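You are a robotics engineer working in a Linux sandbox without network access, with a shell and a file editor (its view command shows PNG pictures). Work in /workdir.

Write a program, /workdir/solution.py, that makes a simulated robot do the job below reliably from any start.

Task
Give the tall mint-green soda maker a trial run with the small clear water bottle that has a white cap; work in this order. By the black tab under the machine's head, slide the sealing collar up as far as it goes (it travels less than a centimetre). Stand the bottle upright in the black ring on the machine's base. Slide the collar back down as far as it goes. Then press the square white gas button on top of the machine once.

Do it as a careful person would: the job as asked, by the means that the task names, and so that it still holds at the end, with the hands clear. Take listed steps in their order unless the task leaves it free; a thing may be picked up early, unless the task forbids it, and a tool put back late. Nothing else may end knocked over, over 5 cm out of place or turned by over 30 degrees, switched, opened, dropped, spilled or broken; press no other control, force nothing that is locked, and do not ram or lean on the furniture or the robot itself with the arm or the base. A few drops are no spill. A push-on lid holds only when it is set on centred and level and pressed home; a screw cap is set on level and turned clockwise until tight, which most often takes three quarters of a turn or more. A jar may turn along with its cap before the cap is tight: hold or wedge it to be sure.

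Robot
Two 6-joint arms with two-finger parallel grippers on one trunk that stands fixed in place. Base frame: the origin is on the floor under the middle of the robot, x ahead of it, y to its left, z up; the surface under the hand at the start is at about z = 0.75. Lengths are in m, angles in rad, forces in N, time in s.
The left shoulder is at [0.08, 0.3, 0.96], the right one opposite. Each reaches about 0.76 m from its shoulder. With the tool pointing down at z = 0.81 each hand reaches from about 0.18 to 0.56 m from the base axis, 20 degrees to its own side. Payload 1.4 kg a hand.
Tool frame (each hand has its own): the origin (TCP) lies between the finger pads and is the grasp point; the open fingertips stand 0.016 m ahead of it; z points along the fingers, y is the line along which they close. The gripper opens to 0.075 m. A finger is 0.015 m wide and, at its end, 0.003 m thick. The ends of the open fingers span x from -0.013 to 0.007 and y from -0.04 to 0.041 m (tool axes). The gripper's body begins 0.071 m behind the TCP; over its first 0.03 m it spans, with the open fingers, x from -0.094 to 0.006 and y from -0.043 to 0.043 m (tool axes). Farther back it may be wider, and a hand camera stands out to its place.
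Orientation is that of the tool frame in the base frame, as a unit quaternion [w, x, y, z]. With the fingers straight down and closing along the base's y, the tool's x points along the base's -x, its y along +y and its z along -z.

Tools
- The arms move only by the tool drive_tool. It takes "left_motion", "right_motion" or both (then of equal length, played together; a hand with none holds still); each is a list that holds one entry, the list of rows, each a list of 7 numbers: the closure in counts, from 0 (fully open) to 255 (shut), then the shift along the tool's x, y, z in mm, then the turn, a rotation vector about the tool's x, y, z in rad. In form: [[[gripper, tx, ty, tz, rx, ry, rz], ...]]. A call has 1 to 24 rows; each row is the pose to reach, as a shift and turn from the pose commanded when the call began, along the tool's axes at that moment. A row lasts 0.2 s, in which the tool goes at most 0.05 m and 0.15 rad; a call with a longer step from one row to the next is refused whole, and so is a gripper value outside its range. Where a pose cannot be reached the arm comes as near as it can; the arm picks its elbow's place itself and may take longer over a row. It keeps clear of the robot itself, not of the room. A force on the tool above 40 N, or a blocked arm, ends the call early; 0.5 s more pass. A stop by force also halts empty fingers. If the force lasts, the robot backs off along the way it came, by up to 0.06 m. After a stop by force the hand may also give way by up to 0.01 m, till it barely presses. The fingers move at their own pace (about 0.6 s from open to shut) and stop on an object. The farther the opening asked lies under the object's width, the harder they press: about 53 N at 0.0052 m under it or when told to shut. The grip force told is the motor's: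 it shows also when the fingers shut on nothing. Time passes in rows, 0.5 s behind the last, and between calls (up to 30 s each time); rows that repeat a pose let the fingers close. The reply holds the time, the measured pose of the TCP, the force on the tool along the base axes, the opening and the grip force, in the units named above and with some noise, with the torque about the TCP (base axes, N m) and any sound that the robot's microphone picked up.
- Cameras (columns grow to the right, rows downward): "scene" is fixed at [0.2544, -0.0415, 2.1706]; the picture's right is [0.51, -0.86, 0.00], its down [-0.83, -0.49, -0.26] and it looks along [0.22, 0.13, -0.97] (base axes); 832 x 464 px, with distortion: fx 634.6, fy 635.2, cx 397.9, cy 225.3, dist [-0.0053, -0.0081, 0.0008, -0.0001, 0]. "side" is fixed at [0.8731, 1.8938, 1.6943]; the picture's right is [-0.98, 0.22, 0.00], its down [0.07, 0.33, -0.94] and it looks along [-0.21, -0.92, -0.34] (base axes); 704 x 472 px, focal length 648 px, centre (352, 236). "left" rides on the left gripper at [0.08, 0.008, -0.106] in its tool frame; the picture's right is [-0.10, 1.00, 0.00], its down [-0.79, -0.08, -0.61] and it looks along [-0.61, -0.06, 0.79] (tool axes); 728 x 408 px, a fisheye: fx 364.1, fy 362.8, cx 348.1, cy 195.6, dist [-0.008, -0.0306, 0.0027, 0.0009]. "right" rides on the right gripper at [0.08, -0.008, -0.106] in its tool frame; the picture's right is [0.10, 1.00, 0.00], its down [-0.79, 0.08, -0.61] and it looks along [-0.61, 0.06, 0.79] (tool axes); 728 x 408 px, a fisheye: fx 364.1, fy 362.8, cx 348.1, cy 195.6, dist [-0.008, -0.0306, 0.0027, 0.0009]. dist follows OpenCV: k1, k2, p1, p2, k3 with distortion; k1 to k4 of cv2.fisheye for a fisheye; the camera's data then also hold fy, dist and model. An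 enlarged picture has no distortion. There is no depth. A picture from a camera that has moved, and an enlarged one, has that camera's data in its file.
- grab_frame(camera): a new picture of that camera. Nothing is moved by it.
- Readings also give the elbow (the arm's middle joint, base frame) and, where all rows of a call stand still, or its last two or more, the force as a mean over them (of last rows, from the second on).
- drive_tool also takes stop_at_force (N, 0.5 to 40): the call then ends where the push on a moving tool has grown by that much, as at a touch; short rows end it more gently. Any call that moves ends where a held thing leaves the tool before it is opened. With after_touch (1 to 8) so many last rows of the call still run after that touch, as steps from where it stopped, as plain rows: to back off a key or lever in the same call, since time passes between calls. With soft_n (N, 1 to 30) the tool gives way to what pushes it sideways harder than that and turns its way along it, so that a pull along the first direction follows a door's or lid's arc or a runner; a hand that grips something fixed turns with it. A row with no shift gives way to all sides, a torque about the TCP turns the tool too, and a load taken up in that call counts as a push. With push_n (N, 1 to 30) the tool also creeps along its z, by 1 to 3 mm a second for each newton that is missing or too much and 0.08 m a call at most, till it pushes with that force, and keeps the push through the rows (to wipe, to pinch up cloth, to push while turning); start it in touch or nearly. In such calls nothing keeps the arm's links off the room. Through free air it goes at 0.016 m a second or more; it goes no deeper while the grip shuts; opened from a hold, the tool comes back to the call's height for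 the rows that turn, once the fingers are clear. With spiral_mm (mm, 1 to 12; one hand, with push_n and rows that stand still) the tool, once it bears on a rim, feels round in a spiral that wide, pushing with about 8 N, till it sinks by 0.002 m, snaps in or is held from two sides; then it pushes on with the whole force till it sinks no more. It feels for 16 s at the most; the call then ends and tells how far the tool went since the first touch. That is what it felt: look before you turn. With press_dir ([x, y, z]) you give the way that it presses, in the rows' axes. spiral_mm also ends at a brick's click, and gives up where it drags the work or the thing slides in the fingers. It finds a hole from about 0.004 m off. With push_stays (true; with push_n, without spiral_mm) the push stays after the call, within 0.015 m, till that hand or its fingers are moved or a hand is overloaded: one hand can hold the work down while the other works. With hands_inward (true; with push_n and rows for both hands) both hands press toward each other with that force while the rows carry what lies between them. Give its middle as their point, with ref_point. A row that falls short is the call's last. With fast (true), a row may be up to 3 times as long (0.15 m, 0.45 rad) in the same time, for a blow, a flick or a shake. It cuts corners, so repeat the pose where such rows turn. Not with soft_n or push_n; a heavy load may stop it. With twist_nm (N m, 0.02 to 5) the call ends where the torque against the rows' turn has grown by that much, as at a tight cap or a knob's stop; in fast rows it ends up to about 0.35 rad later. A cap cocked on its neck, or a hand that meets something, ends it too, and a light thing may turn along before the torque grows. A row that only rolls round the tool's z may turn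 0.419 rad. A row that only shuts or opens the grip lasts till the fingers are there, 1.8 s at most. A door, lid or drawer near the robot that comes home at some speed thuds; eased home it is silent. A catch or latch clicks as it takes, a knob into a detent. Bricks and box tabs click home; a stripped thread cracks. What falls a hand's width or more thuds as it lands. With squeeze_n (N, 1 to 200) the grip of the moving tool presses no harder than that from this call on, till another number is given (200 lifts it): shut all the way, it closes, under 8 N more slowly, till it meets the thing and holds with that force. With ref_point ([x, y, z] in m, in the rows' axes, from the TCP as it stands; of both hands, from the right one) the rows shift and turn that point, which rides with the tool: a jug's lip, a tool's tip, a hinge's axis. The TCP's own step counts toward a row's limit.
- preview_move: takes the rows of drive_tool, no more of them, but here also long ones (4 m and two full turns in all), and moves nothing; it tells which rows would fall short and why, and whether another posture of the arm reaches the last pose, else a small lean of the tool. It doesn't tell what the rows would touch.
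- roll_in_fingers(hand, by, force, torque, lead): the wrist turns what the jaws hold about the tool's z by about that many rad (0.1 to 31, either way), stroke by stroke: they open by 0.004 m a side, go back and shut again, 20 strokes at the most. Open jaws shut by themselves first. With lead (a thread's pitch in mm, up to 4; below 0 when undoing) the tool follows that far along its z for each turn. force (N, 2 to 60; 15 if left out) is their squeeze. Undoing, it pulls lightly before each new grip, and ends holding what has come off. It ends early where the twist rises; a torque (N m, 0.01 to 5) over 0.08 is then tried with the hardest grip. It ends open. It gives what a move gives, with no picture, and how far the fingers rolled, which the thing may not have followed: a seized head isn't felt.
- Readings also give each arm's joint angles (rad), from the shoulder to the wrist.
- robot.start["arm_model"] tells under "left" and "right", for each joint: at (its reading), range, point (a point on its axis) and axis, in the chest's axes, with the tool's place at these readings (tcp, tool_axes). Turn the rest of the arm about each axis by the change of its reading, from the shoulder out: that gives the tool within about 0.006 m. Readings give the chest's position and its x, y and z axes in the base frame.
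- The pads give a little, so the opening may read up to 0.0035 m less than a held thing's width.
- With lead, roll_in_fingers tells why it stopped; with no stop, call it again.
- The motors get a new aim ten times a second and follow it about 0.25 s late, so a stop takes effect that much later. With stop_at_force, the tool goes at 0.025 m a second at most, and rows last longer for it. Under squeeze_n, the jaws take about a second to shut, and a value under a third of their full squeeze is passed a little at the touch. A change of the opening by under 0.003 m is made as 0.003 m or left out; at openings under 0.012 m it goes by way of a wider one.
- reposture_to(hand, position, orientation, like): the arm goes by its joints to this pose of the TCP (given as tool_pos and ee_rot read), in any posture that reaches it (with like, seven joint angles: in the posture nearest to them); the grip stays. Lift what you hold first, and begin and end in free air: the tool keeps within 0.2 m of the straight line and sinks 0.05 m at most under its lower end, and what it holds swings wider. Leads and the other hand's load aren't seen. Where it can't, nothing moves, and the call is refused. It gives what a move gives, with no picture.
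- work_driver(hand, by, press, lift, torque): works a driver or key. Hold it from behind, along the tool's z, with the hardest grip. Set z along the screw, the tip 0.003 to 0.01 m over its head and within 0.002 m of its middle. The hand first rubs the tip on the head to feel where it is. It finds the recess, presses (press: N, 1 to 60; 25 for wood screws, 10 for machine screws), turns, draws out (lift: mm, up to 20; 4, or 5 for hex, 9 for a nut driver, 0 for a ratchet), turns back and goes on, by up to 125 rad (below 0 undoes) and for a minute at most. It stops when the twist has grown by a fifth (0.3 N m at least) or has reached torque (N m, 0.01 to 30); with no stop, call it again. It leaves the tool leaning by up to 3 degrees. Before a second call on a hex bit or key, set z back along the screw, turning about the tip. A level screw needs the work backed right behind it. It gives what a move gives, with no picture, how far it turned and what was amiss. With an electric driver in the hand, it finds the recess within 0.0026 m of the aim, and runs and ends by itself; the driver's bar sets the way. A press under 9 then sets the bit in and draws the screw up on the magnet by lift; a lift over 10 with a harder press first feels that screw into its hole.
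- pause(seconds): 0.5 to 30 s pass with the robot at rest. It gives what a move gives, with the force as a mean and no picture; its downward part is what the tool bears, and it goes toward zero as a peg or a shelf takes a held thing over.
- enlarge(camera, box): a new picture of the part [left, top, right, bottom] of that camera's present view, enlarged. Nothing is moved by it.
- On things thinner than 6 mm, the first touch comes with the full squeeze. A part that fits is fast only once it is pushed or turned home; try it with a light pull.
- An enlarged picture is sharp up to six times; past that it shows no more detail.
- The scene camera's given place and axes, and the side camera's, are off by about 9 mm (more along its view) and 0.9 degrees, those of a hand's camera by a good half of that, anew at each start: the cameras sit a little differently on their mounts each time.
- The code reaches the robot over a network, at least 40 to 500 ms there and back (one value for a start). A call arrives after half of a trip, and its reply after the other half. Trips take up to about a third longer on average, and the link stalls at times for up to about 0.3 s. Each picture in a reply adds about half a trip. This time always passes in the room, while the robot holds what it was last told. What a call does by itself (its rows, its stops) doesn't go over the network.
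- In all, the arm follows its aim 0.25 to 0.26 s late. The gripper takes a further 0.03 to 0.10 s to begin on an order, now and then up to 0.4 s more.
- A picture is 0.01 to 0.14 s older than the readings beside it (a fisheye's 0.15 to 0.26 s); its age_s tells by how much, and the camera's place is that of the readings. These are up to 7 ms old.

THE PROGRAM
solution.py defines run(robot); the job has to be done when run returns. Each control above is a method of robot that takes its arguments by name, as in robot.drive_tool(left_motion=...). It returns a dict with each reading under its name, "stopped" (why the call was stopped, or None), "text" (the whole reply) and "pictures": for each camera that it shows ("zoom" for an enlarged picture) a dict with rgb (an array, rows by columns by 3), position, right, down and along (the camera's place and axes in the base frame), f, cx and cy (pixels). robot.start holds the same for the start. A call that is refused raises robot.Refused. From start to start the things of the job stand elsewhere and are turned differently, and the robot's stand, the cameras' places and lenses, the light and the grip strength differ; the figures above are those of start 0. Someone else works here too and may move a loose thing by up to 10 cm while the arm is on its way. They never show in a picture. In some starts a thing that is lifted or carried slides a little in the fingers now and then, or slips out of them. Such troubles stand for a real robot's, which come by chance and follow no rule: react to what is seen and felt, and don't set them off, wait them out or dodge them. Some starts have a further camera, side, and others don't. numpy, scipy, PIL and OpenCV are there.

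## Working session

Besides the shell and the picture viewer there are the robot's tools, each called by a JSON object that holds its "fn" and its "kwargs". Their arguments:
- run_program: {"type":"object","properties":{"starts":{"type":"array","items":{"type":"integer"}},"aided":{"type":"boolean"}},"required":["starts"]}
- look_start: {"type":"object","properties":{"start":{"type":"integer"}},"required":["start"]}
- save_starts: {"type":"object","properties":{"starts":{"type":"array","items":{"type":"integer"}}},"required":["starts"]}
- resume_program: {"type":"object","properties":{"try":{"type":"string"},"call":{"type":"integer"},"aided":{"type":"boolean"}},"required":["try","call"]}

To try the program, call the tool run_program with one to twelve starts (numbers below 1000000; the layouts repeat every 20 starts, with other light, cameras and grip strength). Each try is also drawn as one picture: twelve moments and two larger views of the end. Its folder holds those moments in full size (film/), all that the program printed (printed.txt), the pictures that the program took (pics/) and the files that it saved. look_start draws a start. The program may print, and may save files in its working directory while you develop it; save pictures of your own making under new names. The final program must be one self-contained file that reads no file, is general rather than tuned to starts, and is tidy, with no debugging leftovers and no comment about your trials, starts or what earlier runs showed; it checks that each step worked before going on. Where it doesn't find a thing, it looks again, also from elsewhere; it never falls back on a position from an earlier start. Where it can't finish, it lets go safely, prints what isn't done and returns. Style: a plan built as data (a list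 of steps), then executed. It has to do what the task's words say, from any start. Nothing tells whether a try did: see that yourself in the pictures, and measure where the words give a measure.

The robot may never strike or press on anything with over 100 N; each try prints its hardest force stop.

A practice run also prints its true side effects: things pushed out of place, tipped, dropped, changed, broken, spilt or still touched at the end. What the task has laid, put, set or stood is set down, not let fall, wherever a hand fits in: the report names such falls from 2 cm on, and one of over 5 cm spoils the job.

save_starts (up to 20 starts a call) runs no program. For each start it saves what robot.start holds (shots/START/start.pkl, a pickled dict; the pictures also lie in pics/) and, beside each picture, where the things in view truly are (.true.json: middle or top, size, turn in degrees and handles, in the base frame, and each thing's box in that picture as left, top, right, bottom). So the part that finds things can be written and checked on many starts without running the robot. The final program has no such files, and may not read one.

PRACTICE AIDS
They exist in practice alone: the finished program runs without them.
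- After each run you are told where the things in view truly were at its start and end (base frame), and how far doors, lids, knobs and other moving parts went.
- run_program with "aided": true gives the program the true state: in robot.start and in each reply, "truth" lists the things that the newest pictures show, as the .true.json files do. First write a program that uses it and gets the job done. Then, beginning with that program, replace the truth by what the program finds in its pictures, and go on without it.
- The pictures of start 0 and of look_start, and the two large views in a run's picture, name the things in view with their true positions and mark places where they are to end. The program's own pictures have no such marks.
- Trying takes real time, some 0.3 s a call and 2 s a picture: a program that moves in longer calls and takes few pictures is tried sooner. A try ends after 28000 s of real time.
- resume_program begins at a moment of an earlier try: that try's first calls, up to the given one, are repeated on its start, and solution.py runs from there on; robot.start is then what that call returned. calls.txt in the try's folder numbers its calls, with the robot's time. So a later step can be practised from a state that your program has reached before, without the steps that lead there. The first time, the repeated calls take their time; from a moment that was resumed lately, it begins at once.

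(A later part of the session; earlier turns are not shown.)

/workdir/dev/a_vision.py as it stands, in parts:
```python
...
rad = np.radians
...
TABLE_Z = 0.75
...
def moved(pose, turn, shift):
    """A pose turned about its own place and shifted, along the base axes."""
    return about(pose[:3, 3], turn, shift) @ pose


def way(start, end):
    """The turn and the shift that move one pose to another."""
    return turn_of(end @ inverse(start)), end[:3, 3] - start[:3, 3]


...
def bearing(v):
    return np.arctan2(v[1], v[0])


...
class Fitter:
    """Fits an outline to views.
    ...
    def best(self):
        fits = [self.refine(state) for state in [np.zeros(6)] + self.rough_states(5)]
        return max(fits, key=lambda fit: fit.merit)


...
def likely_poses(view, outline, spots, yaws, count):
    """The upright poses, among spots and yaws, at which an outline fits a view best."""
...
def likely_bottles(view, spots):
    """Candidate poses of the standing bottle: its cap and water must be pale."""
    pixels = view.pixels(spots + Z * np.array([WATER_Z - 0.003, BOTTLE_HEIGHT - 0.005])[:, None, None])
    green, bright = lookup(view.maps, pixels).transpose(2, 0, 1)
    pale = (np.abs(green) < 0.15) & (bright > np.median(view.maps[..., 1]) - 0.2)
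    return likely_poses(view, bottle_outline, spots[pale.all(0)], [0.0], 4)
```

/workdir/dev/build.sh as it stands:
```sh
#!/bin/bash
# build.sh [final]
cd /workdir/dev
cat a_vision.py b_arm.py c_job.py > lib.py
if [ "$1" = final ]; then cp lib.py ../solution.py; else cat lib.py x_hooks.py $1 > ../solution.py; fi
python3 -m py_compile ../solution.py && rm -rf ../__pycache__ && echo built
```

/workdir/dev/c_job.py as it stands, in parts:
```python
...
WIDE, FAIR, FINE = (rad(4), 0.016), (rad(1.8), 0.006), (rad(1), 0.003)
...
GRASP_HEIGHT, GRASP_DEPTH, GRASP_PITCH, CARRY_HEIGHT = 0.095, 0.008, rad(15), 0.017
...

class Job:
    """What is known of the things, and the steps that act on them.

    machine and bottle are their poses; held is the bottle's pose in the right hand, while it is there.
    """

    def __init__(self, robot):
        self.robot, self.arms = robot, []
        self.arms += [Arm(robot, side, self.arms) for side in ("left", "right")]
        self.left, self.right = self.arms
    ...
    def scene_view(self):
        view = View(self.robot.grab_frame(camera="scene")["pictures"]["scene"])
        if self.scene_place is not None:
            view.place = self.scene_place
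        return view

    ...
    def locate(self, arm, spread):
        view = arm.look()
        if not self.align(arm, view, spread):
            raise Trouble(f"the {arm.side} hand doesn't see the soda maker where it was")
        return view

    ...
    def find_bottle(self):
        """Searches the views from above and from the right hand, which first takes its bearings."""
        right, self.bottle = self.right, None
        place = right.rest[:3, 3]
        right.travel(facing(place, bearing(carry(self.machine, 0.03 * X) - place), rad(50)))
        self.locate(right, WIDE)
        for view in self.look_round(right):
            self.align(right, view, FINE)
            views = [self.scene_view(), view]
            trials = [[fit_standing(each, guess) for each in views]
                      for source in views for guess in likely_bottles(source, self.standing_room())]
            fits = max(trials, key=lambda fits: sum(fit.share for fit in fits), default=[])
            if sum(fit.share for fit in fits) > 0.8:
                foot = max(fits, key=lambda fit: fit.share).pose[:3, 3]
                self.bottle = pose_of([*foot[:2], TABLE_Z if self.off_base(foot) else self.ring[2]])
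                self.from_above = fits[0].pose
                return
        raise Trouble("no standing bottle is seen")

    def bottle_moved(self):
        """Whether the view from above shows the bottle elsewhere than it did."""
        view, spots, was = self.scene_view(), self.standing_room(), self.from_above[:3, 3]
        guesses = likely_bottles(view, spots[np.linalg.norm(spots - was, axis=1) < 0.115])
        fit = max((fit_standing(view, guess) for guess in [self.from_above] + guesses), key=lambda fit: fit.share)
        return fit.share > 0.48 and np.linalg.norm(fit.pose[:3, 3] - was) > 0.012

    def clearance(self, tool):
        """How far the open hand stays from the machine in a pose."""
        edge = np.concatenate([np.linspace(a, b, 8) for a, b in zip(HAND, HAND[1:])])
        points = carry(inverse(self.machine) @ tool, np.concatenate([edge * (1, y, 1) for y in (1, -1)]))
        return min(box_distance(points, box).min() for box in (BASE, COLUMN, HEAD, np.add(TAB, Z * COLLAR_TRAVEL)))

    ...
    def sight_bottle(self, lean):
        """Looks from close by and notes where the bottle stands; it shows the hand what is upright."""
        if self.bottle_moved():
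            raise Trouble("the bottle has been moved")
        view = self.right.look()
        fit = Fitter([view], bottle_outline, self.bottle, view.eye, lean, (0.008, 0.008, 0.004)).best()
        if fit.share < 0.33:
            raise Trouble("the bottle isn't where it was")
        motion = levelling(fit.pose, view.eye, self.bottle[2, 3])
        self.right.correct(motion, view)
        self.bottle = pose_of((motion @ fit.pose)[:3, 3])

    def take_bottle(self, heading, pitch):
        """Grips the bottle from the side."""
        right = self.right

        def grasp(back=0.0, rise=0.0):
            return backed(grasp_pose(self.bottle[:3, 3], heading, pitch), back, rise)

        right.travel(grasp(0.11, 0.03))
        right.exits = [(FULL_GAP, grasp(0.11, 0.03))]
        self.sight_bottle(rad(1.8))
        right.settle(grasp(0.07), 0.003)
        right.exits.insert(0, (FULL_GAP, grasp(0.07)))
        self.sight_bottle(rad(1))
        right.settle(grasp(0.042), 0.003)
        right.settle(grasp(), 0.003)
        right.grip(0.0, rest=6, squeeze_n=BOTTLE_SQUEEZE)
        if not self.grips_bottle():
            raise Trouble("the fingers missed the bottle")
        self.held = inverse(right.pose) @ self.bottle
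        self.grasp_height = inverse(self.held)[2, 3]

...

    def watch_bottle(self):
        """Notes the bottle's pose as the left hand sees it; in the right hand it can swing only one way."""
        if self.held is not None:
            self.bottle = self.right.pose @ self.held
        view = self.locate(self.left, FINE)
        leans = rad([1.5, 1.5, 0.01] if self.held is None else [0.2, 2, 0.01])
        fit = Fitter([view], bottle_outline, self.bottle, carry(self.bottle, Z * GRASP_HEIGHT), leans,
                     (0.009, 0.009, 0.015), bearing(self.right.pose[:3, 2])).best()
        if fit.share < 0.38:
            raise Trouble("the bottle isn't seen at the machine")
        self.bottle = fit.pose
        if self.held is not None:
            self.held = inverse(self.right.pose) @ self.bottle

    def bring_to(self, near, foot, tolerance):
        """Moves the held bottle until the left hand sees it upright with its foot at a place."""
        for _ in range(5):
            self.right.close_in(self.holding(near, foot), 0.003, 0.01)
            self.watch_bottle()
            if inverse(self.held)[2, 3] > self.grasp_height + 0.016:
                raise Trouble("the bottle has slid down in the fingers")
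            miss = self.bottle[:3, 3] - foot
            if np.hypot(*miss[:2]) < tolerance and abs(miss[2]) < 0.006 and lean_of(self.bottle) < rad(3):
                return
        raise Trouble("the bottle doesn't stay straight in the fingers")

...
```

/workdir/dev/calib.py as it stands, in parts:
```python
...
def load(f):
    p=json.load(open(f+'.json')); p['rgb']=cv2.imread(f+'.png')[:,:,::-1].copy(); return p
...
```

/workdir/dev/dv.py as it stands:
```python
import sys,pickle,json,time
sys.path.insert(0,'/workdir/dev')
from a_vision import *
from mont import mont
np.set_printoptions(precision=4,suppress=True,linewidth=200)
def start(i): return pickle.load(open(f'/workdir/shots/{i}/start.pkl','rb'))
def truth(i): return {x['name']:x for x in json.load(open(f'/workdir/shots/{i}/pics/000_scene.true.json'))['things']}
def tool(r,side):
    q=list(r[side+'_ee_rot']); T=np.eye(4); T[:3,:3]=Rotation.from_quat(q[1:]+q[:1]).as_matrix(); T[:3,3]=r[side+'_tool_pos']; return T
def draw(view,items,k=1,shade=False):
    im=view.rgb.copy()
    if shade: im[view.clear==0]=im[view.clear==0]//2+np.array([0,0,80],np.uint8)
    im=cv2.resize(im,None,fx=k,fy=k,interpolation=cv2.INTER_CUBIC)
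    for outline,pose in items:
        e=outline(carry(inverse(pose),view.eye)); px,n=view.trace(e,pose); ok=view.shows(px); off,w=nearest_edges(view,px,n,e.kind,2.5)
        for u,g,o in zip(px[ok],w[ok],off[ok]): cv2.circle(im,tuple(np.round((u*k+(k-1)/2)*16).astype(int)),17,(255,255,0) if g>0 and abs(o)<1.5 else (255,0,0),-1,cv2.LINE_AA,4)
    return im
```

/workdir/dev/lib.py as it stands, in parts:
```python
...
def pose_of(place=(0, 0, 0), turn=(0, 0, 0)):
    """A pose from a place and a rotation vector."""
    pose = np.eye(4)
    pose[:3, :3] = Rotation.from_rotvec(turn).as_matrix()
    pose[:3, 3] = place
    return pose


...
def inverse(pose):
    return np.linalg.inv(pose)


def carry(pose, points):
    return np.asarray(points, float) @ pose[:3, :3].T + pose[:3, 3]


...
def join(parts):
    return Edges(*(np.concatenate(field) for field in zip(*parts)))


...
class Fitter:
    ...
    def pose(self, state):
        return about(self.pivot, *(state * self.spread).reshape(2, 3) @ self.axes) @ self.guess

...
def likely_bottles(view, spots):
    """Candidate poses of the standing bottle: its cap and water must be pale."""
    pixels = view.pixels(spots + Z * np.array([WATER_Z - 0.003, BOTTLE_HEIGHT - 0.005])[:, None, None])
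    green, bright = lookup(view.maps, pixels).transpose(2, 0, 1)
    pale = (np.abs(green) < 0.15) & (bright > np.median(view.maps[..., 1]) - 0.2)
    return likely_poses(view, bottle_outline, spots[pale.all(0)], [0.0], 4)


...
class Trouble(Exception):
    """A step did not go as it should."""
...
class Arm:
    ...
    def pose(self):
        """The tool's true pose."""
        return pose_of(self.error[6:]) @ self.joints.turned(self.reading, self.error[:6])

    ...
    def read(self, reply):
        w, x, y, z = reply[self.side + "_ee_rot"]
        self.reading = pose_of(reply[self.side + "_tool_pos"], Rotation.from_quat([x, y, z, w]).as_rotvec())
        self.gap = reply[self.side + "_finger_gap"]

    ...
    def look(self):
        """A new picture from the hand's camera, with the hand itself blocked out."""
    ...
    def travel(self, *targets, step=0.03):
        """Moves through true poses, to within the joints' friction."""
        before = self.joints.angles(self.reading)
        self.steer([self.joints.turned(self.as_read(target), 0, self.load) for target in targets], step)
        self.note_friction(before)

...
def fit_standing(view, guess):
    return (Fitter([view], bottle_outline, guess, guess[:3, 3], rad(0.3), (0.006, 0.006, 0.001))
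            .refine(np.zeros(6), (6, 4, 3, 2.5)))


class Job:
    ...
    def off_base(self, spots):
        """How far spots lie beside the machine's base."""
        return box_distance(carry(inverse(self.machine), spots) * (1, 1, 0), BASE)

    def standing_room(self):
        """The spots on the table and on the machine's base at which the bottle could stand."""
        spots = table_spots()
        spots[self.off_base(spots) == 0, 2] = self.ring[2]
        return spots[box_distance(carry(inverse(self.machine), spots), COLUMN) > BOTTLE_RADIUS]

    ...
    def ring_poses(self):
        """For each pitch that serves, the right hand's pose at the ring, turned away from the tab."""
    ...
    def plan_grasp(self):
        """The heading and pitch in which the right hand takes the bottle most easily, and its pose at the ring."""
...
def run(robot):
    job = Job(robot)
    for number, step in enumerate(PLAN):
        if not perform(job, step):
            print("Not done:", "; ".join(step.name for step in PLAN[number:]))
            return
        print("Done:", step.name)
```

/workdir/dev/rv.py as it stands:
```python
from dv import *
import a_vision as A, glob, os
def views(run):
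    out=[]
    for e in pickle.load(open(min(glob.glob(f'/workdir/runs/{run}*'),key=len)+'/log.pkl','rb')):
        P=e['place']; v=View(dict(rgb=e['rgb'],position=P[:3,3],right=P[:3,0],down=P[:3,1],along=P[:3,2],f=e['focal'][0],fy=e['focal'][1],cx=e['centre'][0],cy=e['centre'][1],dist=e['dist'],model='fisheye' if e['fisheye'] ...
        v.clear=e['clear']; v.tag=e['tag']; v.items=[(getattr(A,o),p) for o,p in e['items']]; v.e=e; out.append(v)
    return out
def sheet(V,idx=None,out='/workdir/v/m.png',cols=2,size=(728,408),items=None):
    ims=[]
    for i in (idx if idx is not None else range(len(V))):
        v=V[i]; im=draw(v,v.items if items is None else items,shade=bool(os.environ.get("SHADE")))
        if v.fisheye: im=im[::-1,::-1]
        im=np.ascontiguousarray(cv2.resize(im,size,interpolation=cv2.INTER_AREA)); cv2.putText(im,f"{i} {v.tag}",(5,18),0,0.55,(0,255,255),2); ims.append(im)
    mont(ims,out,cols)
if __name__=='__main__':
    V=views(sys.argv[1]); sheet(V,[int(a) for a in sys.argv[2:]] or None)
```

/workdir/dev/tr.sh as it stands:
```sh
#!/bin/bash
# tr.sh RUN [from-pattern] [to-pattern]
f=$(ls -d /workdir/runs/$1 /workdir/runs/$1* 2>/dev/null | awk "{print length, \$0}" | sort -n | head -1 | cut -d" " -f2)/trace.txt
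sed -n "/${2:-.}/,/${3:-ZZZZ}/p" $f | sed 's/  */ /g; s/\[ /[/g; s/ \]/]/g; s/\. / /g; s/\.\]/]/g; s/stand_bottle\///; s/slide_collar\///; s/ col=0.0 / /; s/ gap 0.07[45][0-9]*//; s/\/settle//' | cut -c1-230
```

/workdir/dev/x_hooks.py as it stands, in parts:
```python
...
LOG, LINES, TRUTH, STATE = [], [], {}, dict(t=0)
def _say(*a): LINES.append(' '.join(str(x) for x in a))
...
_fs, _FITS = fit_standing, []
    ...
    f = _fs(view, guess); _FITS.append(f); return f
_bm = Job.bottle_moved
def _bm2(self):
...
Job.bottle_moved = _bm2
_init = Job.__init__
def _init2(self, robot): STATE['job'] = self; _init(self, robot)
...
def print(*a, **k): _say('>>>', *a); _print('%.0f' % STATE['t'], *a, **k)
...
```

View /workdir/v/m.png

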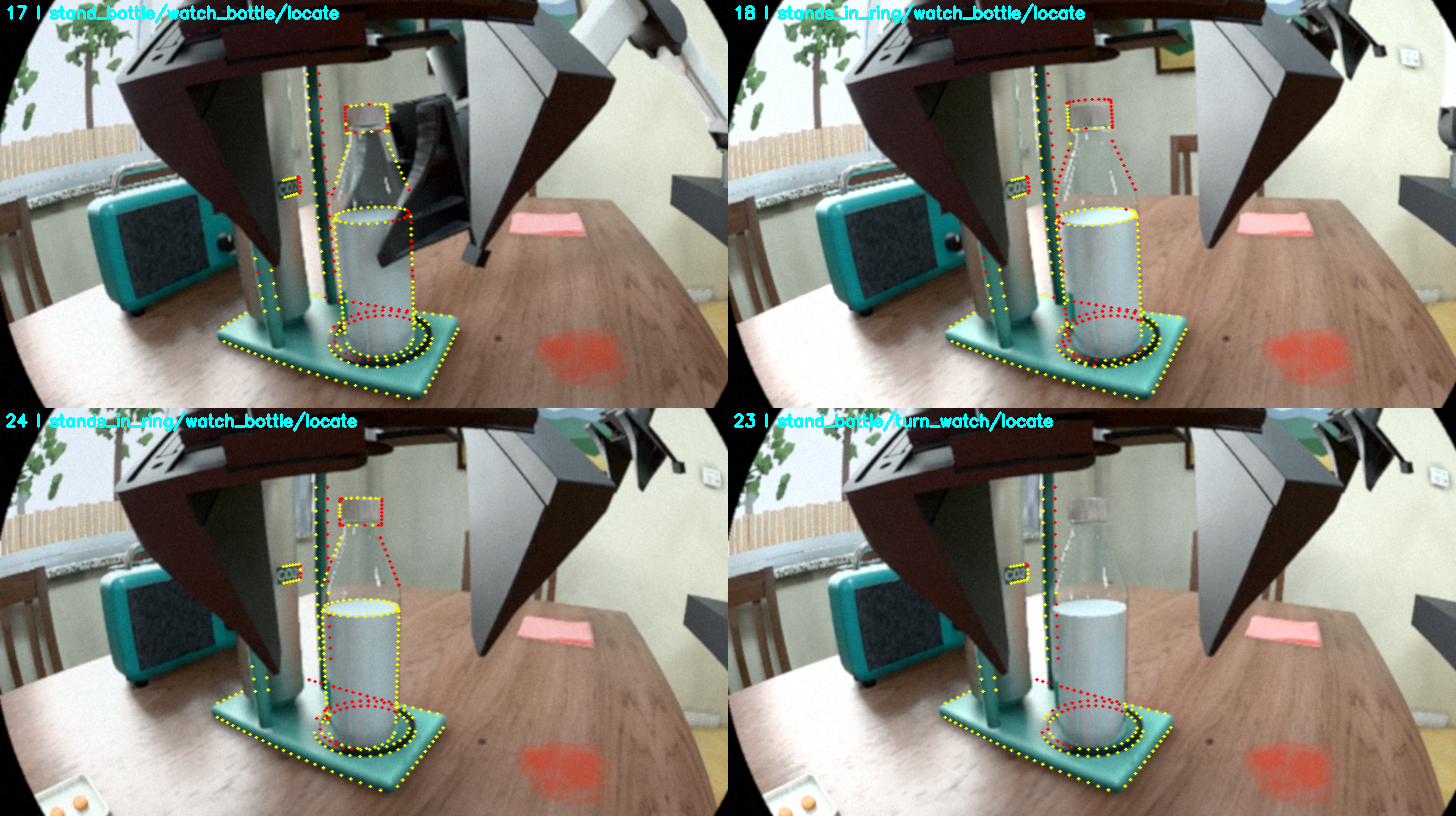

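```bash
cd /workdir/dev && cat > inring_t.py <<'E'
from rv import *
from a_vision import *
import lib
V=views(sys.argv[1]); idx=[int(a) for a in sys.argv[2:]]
for i in idx:
    v=V[i]; T=v.e['truth']; M=v.e['machine']
    b=np.array(T['spring water bottle']['centre'])-np.array(T['soda maker stand']['top'])-Z*.1
    f=lib.fit_standing(v,M@pose_of(b)); print(i,v.tag,'from truth',(carry(inverse(M),f.pose[:3,3])*1e3).round(1),round(f.share,2),b)
    class J(lib.Job):
        def __init__(s): s.machine=M
    for g in lib.likely_bottles(v,J().standing_room()):
        q=lib.fit_standing(v,g); print('   ',(carry(inverse(M),g[:3,3])*1e3).round(1),(carry(inverse(M),q.pose[:3,3])*1e3).round(1),round(q.share,2))
    v.items=v.items+[(bottle_outline,f.pose)]
sheet(V,idx)
E
python3 inring_t.py 017_start41 21 22; ./tr.sh 017_start41 "Trouble: the bottle doesn" "found" | grep -E 'view|correct'
```

```text
21 r stand_bottle/find_bottle/look_round from truth [-0.7  5.9  0.1] 0.79 [-0.002  0.005 -0.   ]
    [328.  147.2 -14. ] [333.  142.8 -13.9] 0.37
    [368.1 179.2 -14. ] [370.6 176.2 -14. ] 0.36
    [287.7 -84.7 -14. ] [287.3 -81.7 -13.9] 0.57
    [280.  115.3 -14. ] [278.6 117.9 -14. ] 0.39
22 scene from truth [-1.2  4.8  0.1] 0.68 [-0.002  0.005 -0.   ]
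    [-16.2  -4.2   0. ] [-16.5  -2.    0. ] 0.52
    [-215.5  428.1  -14. ] [-218.6  428.   -14. ] 0.26
    [215.8  11.4 -14. ] [217.6  14.7 -14. ] 0.33
    [-151.5  428.   -14. ] [-149.4  424.9  -14. ] 0.32
 view 19 scene machine share 0.65 hits 174 
 view 19 scene machine share 0.17 hits 42 
 view 19 scene machine share 0.65 hits 173 
 view 20 r find_bottle/locate machine share 0.71 hits 217 
 correct [-14.2 -20.7 1] [-0.7 -0.5 1.6] -> err [-0.1 -0.1 -0 0.8 -0 -2.2] [-12.6 -19.9 0.8]
 view 21 r find_bottle/look_round machine share 0.71 hits 137 
 correct [0.3 -0.5 0.6] [-0.1 -0.4 -0.4] -> err [-0 -0.2 -0.1 0.4 0.2 -1.8] [-13.4 -20.3 0.5]
```

```bash
cd /workdir/dev && python3 - <<'E'
def rep(s,a,b):
    assert s.count(a)==1,(s.count(a),a)
    return s.replace(a,b)
a=open('a_vision.py').read()
a=rep(a,'''    """Candidate poses of the standing bottle: its cap and water must be pale."""''','''    """Candidate poses of the standing bottle: its water must be pale, and its cap unless the machine hides it."""''')
a=rep(a,'''    pale = (np.abs(green) < 0.15) & (bright > np.median(view.maps[..., 1]) - 0.2)
    return likely_poses(view, bottle_outline, spots[pale.all(0)], [0.0], 4)''','''    water, cap = (np.abs(green) < 0.15) & (bright > np.median(view.maps[..., 1]) - 0.2)
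    return likely_poses(view, bottle_outline, spots[water & (cap | (spots[:, 2] > TABLE_Z))], [0.0], 4)''')
open('a_vision.py','w').write(a)
c=open('c_job.py').read()
old=c[c.index('    def bottle_moved'):c.index('    def clearance')]
c=rep(c,old,'''    def check_unmoved(self):
        """Makes sure that the view from above doesn't show the bottle elsewhere than it did."""
        view, spots, was = self.scene_view(), self.standing_room(), self.from_above[:3, 3]
        guesses = likely_bottles(view, spots[np.linalg.norm(spots - was, axis=1) < 0.115])
        fit = max((fit_standing(view, guess) for guess in [self.from_above] + guesses), key=lambda fit: fit.share)
        if fit.share > 0.48 and np.linalg.norm(fit.pose[:3, 3] - was) > 0.012:
            raise Trouble("the bottle has been moved")

''')
c=rep(c,'''        if self.bottle_moved():
            raise Trouble("the bottle has been moved")
        view = self.right.look()
''','''        self.check_unmoved()
        view = self.right.look()
''')
c=rep(c,'''        right.travel(grasp(0.11, 0.03))
''','''        turn, shift = way(right.pose, grasp(0.11, 0.03))
        right.travel(moved(right.pose, turn / 2, shift / 2))
        self.check_unmoved()
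        right.travel(grasp(0.11, 0.03))
''')
old=c[c.index('    def watch_bottle'):c.index('    def bring_to')]
c=rep(c,old,'''    def watch_bottle(self):
        """Notes the bottle's pose as the left hand sees it; in the right hand it can swing one way, and slide."""
        leans, shifts = rad([1.5, 1.5, 0.01]), (0.006, 0.006, 0.002)
        if self.held is not None:
            leans, shifts = rad([0.2, 2, 0.01]), (0.009, 0.009, 0.015)
            self.bottle = self.right.pose @ self.held
        view = self.locate(self.left, FINE)
        fit = Fitter([view], bottle_outline, self.bottle, carry(self.bottle, Z * GRASP_HEIGHT), leans, shifts,
                     bearing(self.right.pose[:3, 2])).best()
        if fit.share < 0.38:
            raise Trouble("the bottle isn't seen at the machine")
        self.bottle = fit.pose
        if self.held is not None:
            self.held = inverse(self.right.pose) @ self.bottle

''')
open('c_job.py','w').write(c)
h=open('x_hooks.py').read()
old=h[h.index('_bm = Job.bottle_moved'):h.index('_init = Job.__init__')]
h=rep(h,old,'''_bm = Job.check_unmoved
def _bm2(self):
    del _FITS[:]
    try: _bm(self)
    finally: _say('    above', len(LOG) - 1, [(round(float(f.share), 2), round(1000 * float(np.linalg.norm(f.pose[:3, 3] - self.from_above[:3, 3])))) for f in _FITS])
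Job.check_unmoved = _bm2
''')
open('x_hooks.py','w').write(h)
E
./build.sh; python3 inring_t.py 017_start41 21 22; python3 inring_t.py 015_start1 20 21
```

```text
built
21 r stand_bottle/find_bottle/look_round from truth [-0.7  5.9  0.1] 0.79 [-0.002  0.005 -0.   ]
    [328.  147.2 -14. ] [333.  142.8 -13.9] 0.37
    [368.1 179.2 -14. ] [370.6 176.2 -14. ] 0.36
    [287.7 -84.7 -14. ] [287.3 -81.7 -13.9] 0.57
    [280.  115.3 -14. ] [278.6 117.9 -14. ] 0.39
22 scene from truth [-1.2  4.8  0.1] 0.68 [-0.002  0.005 -0.   ]
    [-0.2  3.7  0. ] [-1.   4.9  0. ] 0.67
    [-32.2 -20.2   0. ] [-32.8 -22.2   0. ] 0.4
    [-215.5  428.1  -14. ] [-218.6  428.   -14. ] 0.26
    [215.8  11.4 -14. ] [217.6  14.7 -14. ] 0.33
20 scene from truth [6.7 5.8 0. ] 0.55 [ 0.006  0.006 -0.   ]
    [-20.5 -13.5   0. ] [-20.2 -15.   -0. ] 0.38
    [-291.1  419.3  -14. ] [-288.   417.1  -14. ] 0.33
    [11.6 10.4  0. ] [ 7.1  6.1 -0. ] 0.52
    [219.7  41.7 -14. ] [222.2  43.6 -14. ] 0.39
21 l stand_bottle/turn_watch/locate from truth [ 6.6  6.5 -0.3] 0.6 [ 0.006  0.006 -0.   ]
    [ 3.6 10.4  0. ] [ 6.4  6.7 -0.3] 0.6
    [ 346.4 -382.7  -14. ] [ 346.  -382.7  -14. ] 0.32
    [ 203.1 -150.3  -14. ] [ 203.1 -150.8  -14. ] 0.26
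    [  91.3 -101.9  -14. ] [  90.7 -101.4  -13.8] 0.31
```

```bash
cd /workdir/dev && cat > recall_t.py <<'E'
from rv import *
from a_vision import *
import lib, glob
from multiprocessing import Pool
def one(run):
    V=views(run.split('/')[-1]); out=[]
    for i,v in enumerate(V):
        if 'find_bottle/look_round' in v.tag and i+1<len(V) and V[i+1].tag=='scene':
            T=v.e['truth']; M=v.e['machine']
            b=np.array(T['spring water bottle']['centre'])-np.array(T['soda maker stand']['top'])-Z*.1
            class J(lib.Job):
                def __init__(s): s.machine=M
            vs=[V[i+1],v]; s=run[-11:]+' %d '%i; false=[]
            for src in vs:
                got=None
                for n,g in enumerate(lib.likely_bottles(src,J().standing_room())):
                    f=[lib.fit_standing(e,g) for e in vs]; q=max(f,key=lambda q:q.share)
                    d=np.linalg.norm((carry(inverse(M),q.pose[:3,3])-b)[:2]); sh=(round(float(f[0].share),2),round(float(f[1].share),2))
                    if d<.008: got=got or (n,sh)
                    else: false.append((sh,round(d*1e3)))
                s+=str(got)+' '
            out.append(s+' false '+str(max(false,key=lambda f:sum(f[0])))+str(max(false,key=lambda f:max(f[0]))))
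    return out
with Pool(2) as p:
    for o in p.imap(one,sorted(glob.glob('/workdir/runs/01[567]_start*'))): print('\n'.join(o))
E
OMP_NUM_THREADS=1 python3 recall_t.py
```

```text
/015_start1 7 (0, (0.73, 0.76)) (0, (0.73, 0.76))  false ((0.38, 0.51), 338)((0.38, 0.51), 338)
/015_start1 19 (2, (0.52, 0.83)) None  false ((0.38, 0.74), 28)((0.38, 0.74), 28)
015_start11 7 (0, (0.86, 0.69)) (0, (0.85, 0.69))  false ((0.42, 0.34), 743)((0.53, 0.0), 327)
015_start11 16 (0, (0.86, 0.73)) (0, (0.85, 0.72))  false ((0.5, 0.05), 256)((0.5, 0.05), 256)
/015_start4 7 (0, (0.75, 0.87)) (0, (0.75, 0.87))  false ((0.34, 0.42), 388)((0.08, 0.46), 523)
/015_start6 7 (0, (0.65, 0.83)) (0, (0.65, 0.83))  false ((0.46, 0.52), 426)((0.46, 0.52), 426)
/015_start7 11 (0, (0.76, 0.72)) (0, (0.76, 0.72))  false ((0.41, 0.37), 465)((0.46, 0.0), 227)
/015_start9 7 (0, (0.6, 0.75)) (0, (0.6, 0.75))  false ((0.33, 0.57), 325)((0.33, 0.57), 325)
016_start12 7 (0, (0.7, 0.81)) (0, (0.7, 0.8))  false ((0.36, 0.4), 194)((0.08, 0.45), 19)
016_start14 7 (0, (0.72, 0.77)) (0, (0.72, 0.77))  false ((0.39, 0.56), 287)((0.39, 0.56), 287)
016_start15 7 (0, (0.72, 0.69)) (0, (0.72, 0.69))  false ((0.37, 0.43), 225)((0.37, 0.43), 225)
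016_start16 7 (0, (0.73, 0.86)) (0, (0.73, 0.86))  false ((0.28, 0.48), 398)((0.28, 0.48), 398)
016_start17 7 (0, (0.76, 0.74)) (0, (0.75, 0.75))  false ((0.24, 0.48), 259)((0.14, 0.52), 45)
016_start18 7 (0, (0.72, 0.68)) (0, (0.72, 0.67))  false ((0.36, 0.33), 357)((0.06, 0.51), 567)
016_start19 7 (0, (0.85, 0.73)) (0, (0.85, 0.72))  false ((0.29, 0.49), 159)((0.29, 0.49), 159)
016_start19 16 (0, (0.85, 0.72)) (0, (0.85, 0.72))  false ((0.35, 0.48), 172)((0.35, 0.48), 172)
016_start20 7 (0, (0.8, 0.74)) (0, (0.8, 0.74))  false ((0.35, 0.48), 250)((0.29, 0.53), 51)
017_start22 7 (0, (0.64, 0.66)) (0, (0.64, 0.66))  false ((0.42, 0.41), 226)((0.5, 0.25), 512)
017_start23 7 (0, (0.8, 0.8)) (0, (0.8, 0.8))  false ((0.33, 0.5), 186)((0.33, 0.5), 186)
017_start25 7 (0, (0.71, 0.73)) (0, (0.71, 0.73))  false ((0.41, 0.58), 485)((0.41, 0.58), 485)
017_start25 16 (0, (0.73, 0.79)) (0, (0.73, 0.79))  false ((0.33, 0.44), 396)((0.15, 0.45), 36)
017_start28 7 (0, (0.67, 0.72)) (0, (0.66, 0.72))  false ((0.39, 0.47), 256)((0.49, 0.22), 441)
017_start30 7 (0, (0.71, 0.75)) (0, (0.7, 0.76))  false ((0.44, 0.31), 272)((0.49, 0.0), 457)
017_start33 7 (0, (0.67, 0.69)) (0, (0.68, 0.69))  false ((0.24, 0.51), 336)((0.24, 0.51), 336)
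017_start33 16 (0, (0.67, 0.7)) (0, (0.67, 0.7))  false ((0.4, 0.25), 357)((0.01, 0.43), 597)
017_start41 7 (0, (0.68, 0.77)) (0, (0.68, 0.77))  false ((0.37, 0.53), 344)((0.37, 0.53), 344)
017_start41 21 (0, (0.67, 0.73)) None  false ((0.26, 0.57), 302)((0.26, 0.57), 302)
017_start46 7 (0, (0.66, 0.82)) (0, (0.65, 0.82))  false ((0.44, 0.55), 376)((0.44, 0.55), 376)
017_start47 7 (0, (0.76, 0.68)) (0, (0.77, 0.69))  false ((0.31, 0.43), 285)((0.01, 0.44), 610)
017_start49 7 (0, (0.74, 0.69)) (0, (0.74, 0.69))  false ((0.31, 0.45), 375)((0.31, 0.45), 375)
```

```bash
cd /workdir/dev && python3 - <<'E'
def rep(s,a,b):
    assert s.count(a)==1,(s.count(a),a)
    return s.replace(a,b)
c=open('c_job.py').read()
old=c[c.index('            views = [self.scene_view(), view]'):c.index('                self.bottle = pose_of([*foot[:2], TABLE_Z if')]
c=rep(c,old,'''            views, spots = [self.scene_view(), view], self.standing_room()
            guesses = [guess for each in views for guess in likely_bottles(each, spots)] + [pose_of(self.ring)]
            fits = max(([fit_standing(each, guess) for each in views] for guess in guesses), key=evidence)
            if evidence(fits) > 1.62:
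                foot = max(fits, key=lambda fit: fit.share).pose[:3, 3]
''')
c=rep(c,'''class Job:
''','''def evidence(fits):
    """How well several views bear out one pose; the best of them counts double."""
    shares = [fit.share for fit in fits]
    return sum(shares) + max(shares)


class Job:
''')
open('c_job.py','w').write(c)
E
cat > y_fake.py <<'E'

# fake: the program's belief is shifted, as if the bottle (or the machine) had been moved after it was seen
_fb3, _hb3, _N = Job.find_bottle, Job.hold_base, [0, 0]
def _fb4(self):
    _fb3(self); _N[0] += 1
    if _N[0] == 1:
        d = pose_of((0.05, -0.05, 0)) if self.bottle[0, 3] < 0.65 else pose_of((-0.02, -0.03, 0))
        self.bottle, self.from_above = d @ self.bottle, d @ self.from_above
Job.find_bottle = _fb4
def _hb4(self):
    _N[1] += 1
    if _N[1] == 1: self.machine = pose_of((-0.04, 0.05, 0)) @ self.machine
    _hb3(self)
Job.hold_base = _hb4
E
./build.sh y_fake.py
```

```text
built
```

{"fn": "run_program", "kwargs": {"starts": [44,55], "aided": true}}

```text
start 44: the program ran to its end; ended at 235 s after 251 calls; force stops 0; side effects: none; picture: runs/018_start44/film.png
truly, at the start (base frame, m): soda maker sealing collar middle [0.586, 0.08, 1.002], slid to 0.0075 (shut 0.0, open 0.008); spring water bottle middle [0.522, -0.068, 0.85], turned -133.0 degrees; soda maker stand top [0.6, 0.08, 0.764], turned -90.0 degrees; soda maker gas button middle [0.61, 0.08, 1.088], slid to -0.0 (shut 0.0, open 0.004); red napkin middle [0.45, -0.4, 0.752], its own corners [[0.526, -0.477, 0.751], [0.527, -0.47, 0.752], [0.521, -0.472, 0.753], [0.52, -0.473, 0.754]], 26% lying open; red napkin middle [0.449, 0.501, 0.75], its own corners [[0.605, 0.343, 0.751], [0.607, 0.644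, 0.755], [0.303, 0.653, 0.751], [0.301, 0.351, 0.751]], 100% lying open; chewable vitamin tablet middle [0.72, 0.322, 0.757], turned 90.0 degrees; chewable vitamin tablet middle [0.72, 0.35, 0.757], turned 90.0 degrees; little tablet dish middle [0.72, 0.35, 0.756], turned 90.0 degrees; chewable vitamin tablet middle [0.72, 0.378, 0.757], turned 90.0 degrees; soda maker middle [0.65, 0.08, 0.922], turned -90.0 degrees; sunday pill box lid middle [0.713, 0.486, 0.778], turned to -0.0 degrees (shut 0.0, open 110.0); saturday pill box lid middle [0.713, 0.524, 0.778], turned to -0.0 degrees (shut 0.0, open 110.0); friday pill box lid middle [0.713, 0.562, 0.778], turned to -0.0 degrees (shut 0.0, open 110.0); thursday pill box lid middle [0.713, 0.6, 0.778], turned to -0.0 degrees (shut 0.0, open 110.0)
truly, at the end (base frame, m): soda maker sealing collar middle [0.586, 0.08, 1.002], slid to 0.0075 (shut 0.0, open 0.008); spring water bottle middle [0.6, 0.084, 0.864], turned -97.0 degrees; soda maker stand top [0.6, 0.08, 0.764], turned -90.0 degrees; soda maker gas button middle [0.61, 0.08, 1.089], slid to -0.0 (shut 0.0, open 0.004); red napkin middle [0.45, -0.4, 0.752], its own corners [[0.526, -0.477, 0.751], [0.527, -0.47, 0.752], [0.521, -0.472, 0.753], [0.52, -0.473, 0.754]], 26% lying open; red napkin middle [0.449, 0.501, 0.75], its own corners [[0.605, 0.343, 0.751], [0.607, 0.644, 0.755], [0.303, 0.653, 0.751], [0.301, 0.351, 0.751]], 100% lying open; soda maker middle [0.65, 0.08, 0.922], turned -90.0 degrees
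truly, parts that move: soda maker sealing collar slides from 0 (shut) to 8 (open) mm: 7.5 at the start, -0 to 7.5 on the way, 7.5 at the end; soda maker gas button slides from 0 (shut) to 4 (open) mm: -0 at the start, -0 to 4 on the way, -0 at the end; sunday pill box lid turns from 0 (shut) to 110 (open) degrees: -0 at the start, -0 to -0 on the way, -0 at the end; saturday pill box lid turns from 0 (shut) to 110 (open) degrees: -0 at the start, -0 to -0 on the way, -0 at the end; friday pill box lid turns from 0 (shut) to 110 (open) degrees: -0 at the start, -0 to -0 on the way, -0 at the end; thursday pill box lid turns from 0 (shut) to 110 (open) degrees: -0 at the start, -0 to -0 on the way, -0 at the end; radio volume knob turns from 0 (shut) to 270 (open) degrees: 0 at the start, 0 to 0 on the way, 0 at the end; radio tuning knob turns from 0 (shut) to 270 (open) degrees: 0 at the start, 0 to 0 on the way, 0 at the end
6 Done: find the soda maker
9 Trouble: the left hand doesn't see the soda maker where it was.
84 Done: slide the collar up
95 Trouble: the bottle has been moved.
166 Done: stand the bottle in the ring
204 Done: slide the collar down
235 Done: press the gas button

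start 55: the program ran to its end; ended at 226 s after 242 calls; force stops 0; side effects: none; picture: runs/018_start55/film.png
truly, at the start (base frame, m): soda maker sealing collar middle [0.586, 0.08, 1.002], slid to 0.0075 (shut 0.0, open 0.008); spring water bottle middle [0.691, -0.129, 0.85], turned 89.0 degrees; soda maker stand top [0.6, 0.08, 0.764], turned -90.0 degrees; soda maker gas button middle [0.61, 0.08, 1.088], slid to -0.0 (shut 0.0, open 0.004); red napkin middle [0.45, -0.4, 0.752], its own corners [[0.526, -0.477, 0.751], [0.527, -0.47, 0.752], [0.521, -0.472, 0.753], [0.52, -0.473, 0.754]], 26% lying open; red napkin middle [0.449, 0.501, 0.75], its own corners [[0.605, 0.343, 0.751], [0.607, 0.644, 0.755], [0.303, 0.653, 0.751], [0.301, 0.351, 0.751]], 100% lying open; chewable vitamin tablet middle [0.72, 0.322, 0.757], turned 90.0 degrees; chewable vitamin tablet middle [0.72, 0.35, 0.757], turned 90.0 degrees; little tablet dish middle [0.72, 0.35, 0.756], turned 90.0 degrees; chewable vitamin tablet middle [0.72, 0.378, 0.757], turned 90.0 degrees; soda maker middle [0.65, 0.08, 0.922], turned -90.0 degrees; sunday pill box lid middle [0.713, 0.486, 0.778], turned to -0.0 degrees (shut 0.0, open 110.0); saturday pill box lid middle [0.713, 0.524, 0.778], turned to -0.0 degrees (shut 0.0, open 110.0); friday pill box lid middle [0.713, 0.562, 0.778], turned to -0.0 degrees (shut 0.0, open 110.0); thursday pill box lid middle [0.713, 0.6, 0.778], turned to -0.0 degrees (shut 0.0, open 110.0)
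truly, at the end (base frame, m): soda maker sealing collar middle [0.586, 0.08, 1.002], slid to 0.0075 (shut 0.0, open 0.008); spring water bottle middle [0.6, 0.08, 0.864], turned 132.0 degrees; soda maker stand top [0.6, 0.08, 0.764], turned -90.0 degrees; soda maker gas button middle [0.61, 0.08, 1.089], slid to -0.0 (shut 0.0, open 0.004); red napkin middle [0.45, -0.4, 0.752], its own corners [[0.526, -0.477, 0.751], [0.527, -0.47, 0.752], [0.521, -0.472, 0.753], [0.52, -0.473, 0.754]], 26% lying open; red napkin middle [0.449, 0.501, 0.75], its own corners [[0.605, 0.343, 0.751], [0.607, 0.644, 0.755], [0.303, 0.653, 0.751], [0.301, 0.351, 0.751]], 100% lying open; soda maker middle [0.65, 0.08, 0.922], turned -90.0 degrees
truly, parts that move: soda maker sealing collar slides from 0 (shut) to 8 (open) mm: 7.5 at the start, -0 to 7.5 on the way, 7.5 at the end; soda maker gas button slides from 0 (shut) to 4 (open) mm: -0 at the start, -0 to 4 on the way, -0 at the end; sunday pill box lid turns from 0 (shut) to 110 (open) degrees: -0 at the start, -0 to -0 on the way, -0 at the end; saturday pill box lid turns from 0 (shut) to 110 (open) degrees: -0 at the start, -0 to -0 on the way, -0 at the end; friday pill box lid turns from 0 (shut) to 110 (open) degrees: -0 at the start, -0 to -0 on the way, -0 at the end; thursday pill box lid turns from 0 (shut) to 110 (open) degrees: -0 at the start, -0 to -0 on the way, -0 at the end; radio volume knob turns from 0 (shut) to 270 (open) degrees: 0 at the start, 0 to 0 on the way, 0 at the end; radio tuning knob turns from 0 (shut) to 270 (open) degrees: 0 at the start, 0 to 0 on the way, 0 at the end
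6 Done: find the soda maker
9 Trouble: the left hand doesn't see the soda maker where it was.
86 Done: slide the collar up
96 Trouble: the bottle has been moved.
159 Done: stand the bottle in the ring
196 Done: slide the collar down
226 Done: press the gas button
```

```bash
cd /workdir/dev && ./build.sh && cat plan_t.py && cat > cover_t.py <<'E'
import pickle, numpy as np, lib
from lib import *
from multiprocessing import Pool
class R:
    start=pickle.load(open('/workdir/shots/0/start.pkl','rb'))
    class Refused(Exception): pass
    def preview_move(self,**k): return dict(text='')
job=Job(R())
def row(a):
    ring,x=a; job.machine=pose_of((*ring,.764)); s=''
    P=list(Job.ring_poses(job)); job.ring_poses=lambda: P
    for y in np.arange(.12,-.37,-.03):
        job.bottle=pose_of((x,y,.75))
        if job.off_base(job.bottle[:3,3])<.033: s+=' #'; continue
        try: h,p,_=job.plan_grasp(); s+=' o'
        except Trouble: s+=' .'
    return '%.2f'%x+s
for ring in ((.55,.03),(.65,.13)):
    print(ring,' y from +.12 to -.36')
    with Pool(2) as p: print('\n'.join(p.map(row,[(ring,x) for x in np.arange(.87,.36,-.04)])))
E
OMP_NUM_THREADS=1 timeout 550 python3 cover_t.py
```

```text
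built
from lib import *
import pickle,json,time
S=pickle.load(open('/workdir/shots/0/start.pkl','rb'))
class R: start=S
job=Job(R); job.right.reaches=lambda *a:True
print('rest',job.right.margin(job.right.rest),job.left.margin(job.left.rest),[job.right.margin(moved(job.right.rest,Z*t,0)) for t in rad([-22,22])])
def show(s):
    t=time.time()
    try: h,p,pl=job.plan_grasp()
    except Trouble as e: print(s,job.bottle[:2,3],e); return
    g=grasp_pose(job.bottle[:3,3],h,p)
    m=lambda x:round(float(job.right.margin(x)),2); c=lambda x:round(1000*job.clearance(x))
    print(s,job.bottle[:2,3].round(3),'h %.0f p %.0f'%(np.degrees(h),np.degrees(p)),[m(x) for x in (backed(g,.11,.03),backed(g,.07),g)],c(g),"place %.0f"%np.degrees(bearing(pl[:3,2])),[m(x) for x in (backed(pl,.14,.016),pl,backed(pl,.12,.03))],[c(backed(pl,b,.017)) for b in (0,.03,.06)],'%.1fs'%(time.time()-t))
for s in range(20):
    T={t['name']:t for t in json.load(open(f'/workdir/shots/{s}/pics/000_scene.true.json'))['things']}
    job.machine=pose_of(T['soda maker stand']['top']); job.bottle=pose_of([*T['spring water bottle']['centre'][:2],.75]); show(s)
for M in ((.55,.03),(.65,.13),(.55,.13)):
    job.machine=pose_of([*M,.764])
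    for d in (0,.04,.135): job.bottle=pose_of(job.before_ring(d,0 if d<.08 else -.014)); show((M,d))
(0.55, 0.03)  y from +.12 to -.36
0.87 . . . . . . . . . . . . . . . . .
0.83 . . . . . . . . . . . . . . . . .
0.79 . . . . . . . . o o o o o o o o o
0.75 . . . . . . o o o o o o o o o o o
0.71 # # # # # # # o o o o o o o o o o
0.67 # # # # # # # o o o o o o o o o o
0.63 # # # # # # # o o o o o o o o o o
0.59 # # # # # # # o o o o o o o o o o
0.55 # # # # # # # o o o o o o o o o o
0.51 # # # # # # # o o o o o o o o o o
0.47 o # # # # # o o o o o o o o o o o
0.43 o o o o o o o o o o o o o o o o o
0.39 o o o o o o o o o o o o o o o o o
(0.65, 0.13)  y from +.12 to -.36
0.87 . . . . . . . . . . . . . . . . .
0.83 # # # . . . . . . . . . . . . . .
0.79 # # # . . . . . o o o o o o o o o
0.75 # # # . o o o o o o o o o o o o o
0.71 # # # o o o o o o o o o o o o o o
0.67 # # # o o o o o o o o o o o o o o
0.63 # # # o o o o o o o o o o o o o o
0.59 # # # o o o o o o o o o o o o o o
0.55 o o o o o o o o o o o o o o o o o
0.51 o o o o o o o o o o o o o o o o o
0.47 o o o o o o o o o o o o o o o o o
0.43 o o o o o o o o o o o o o o o o o
0.39 o o o o o o o o o o o o o o o o o
```

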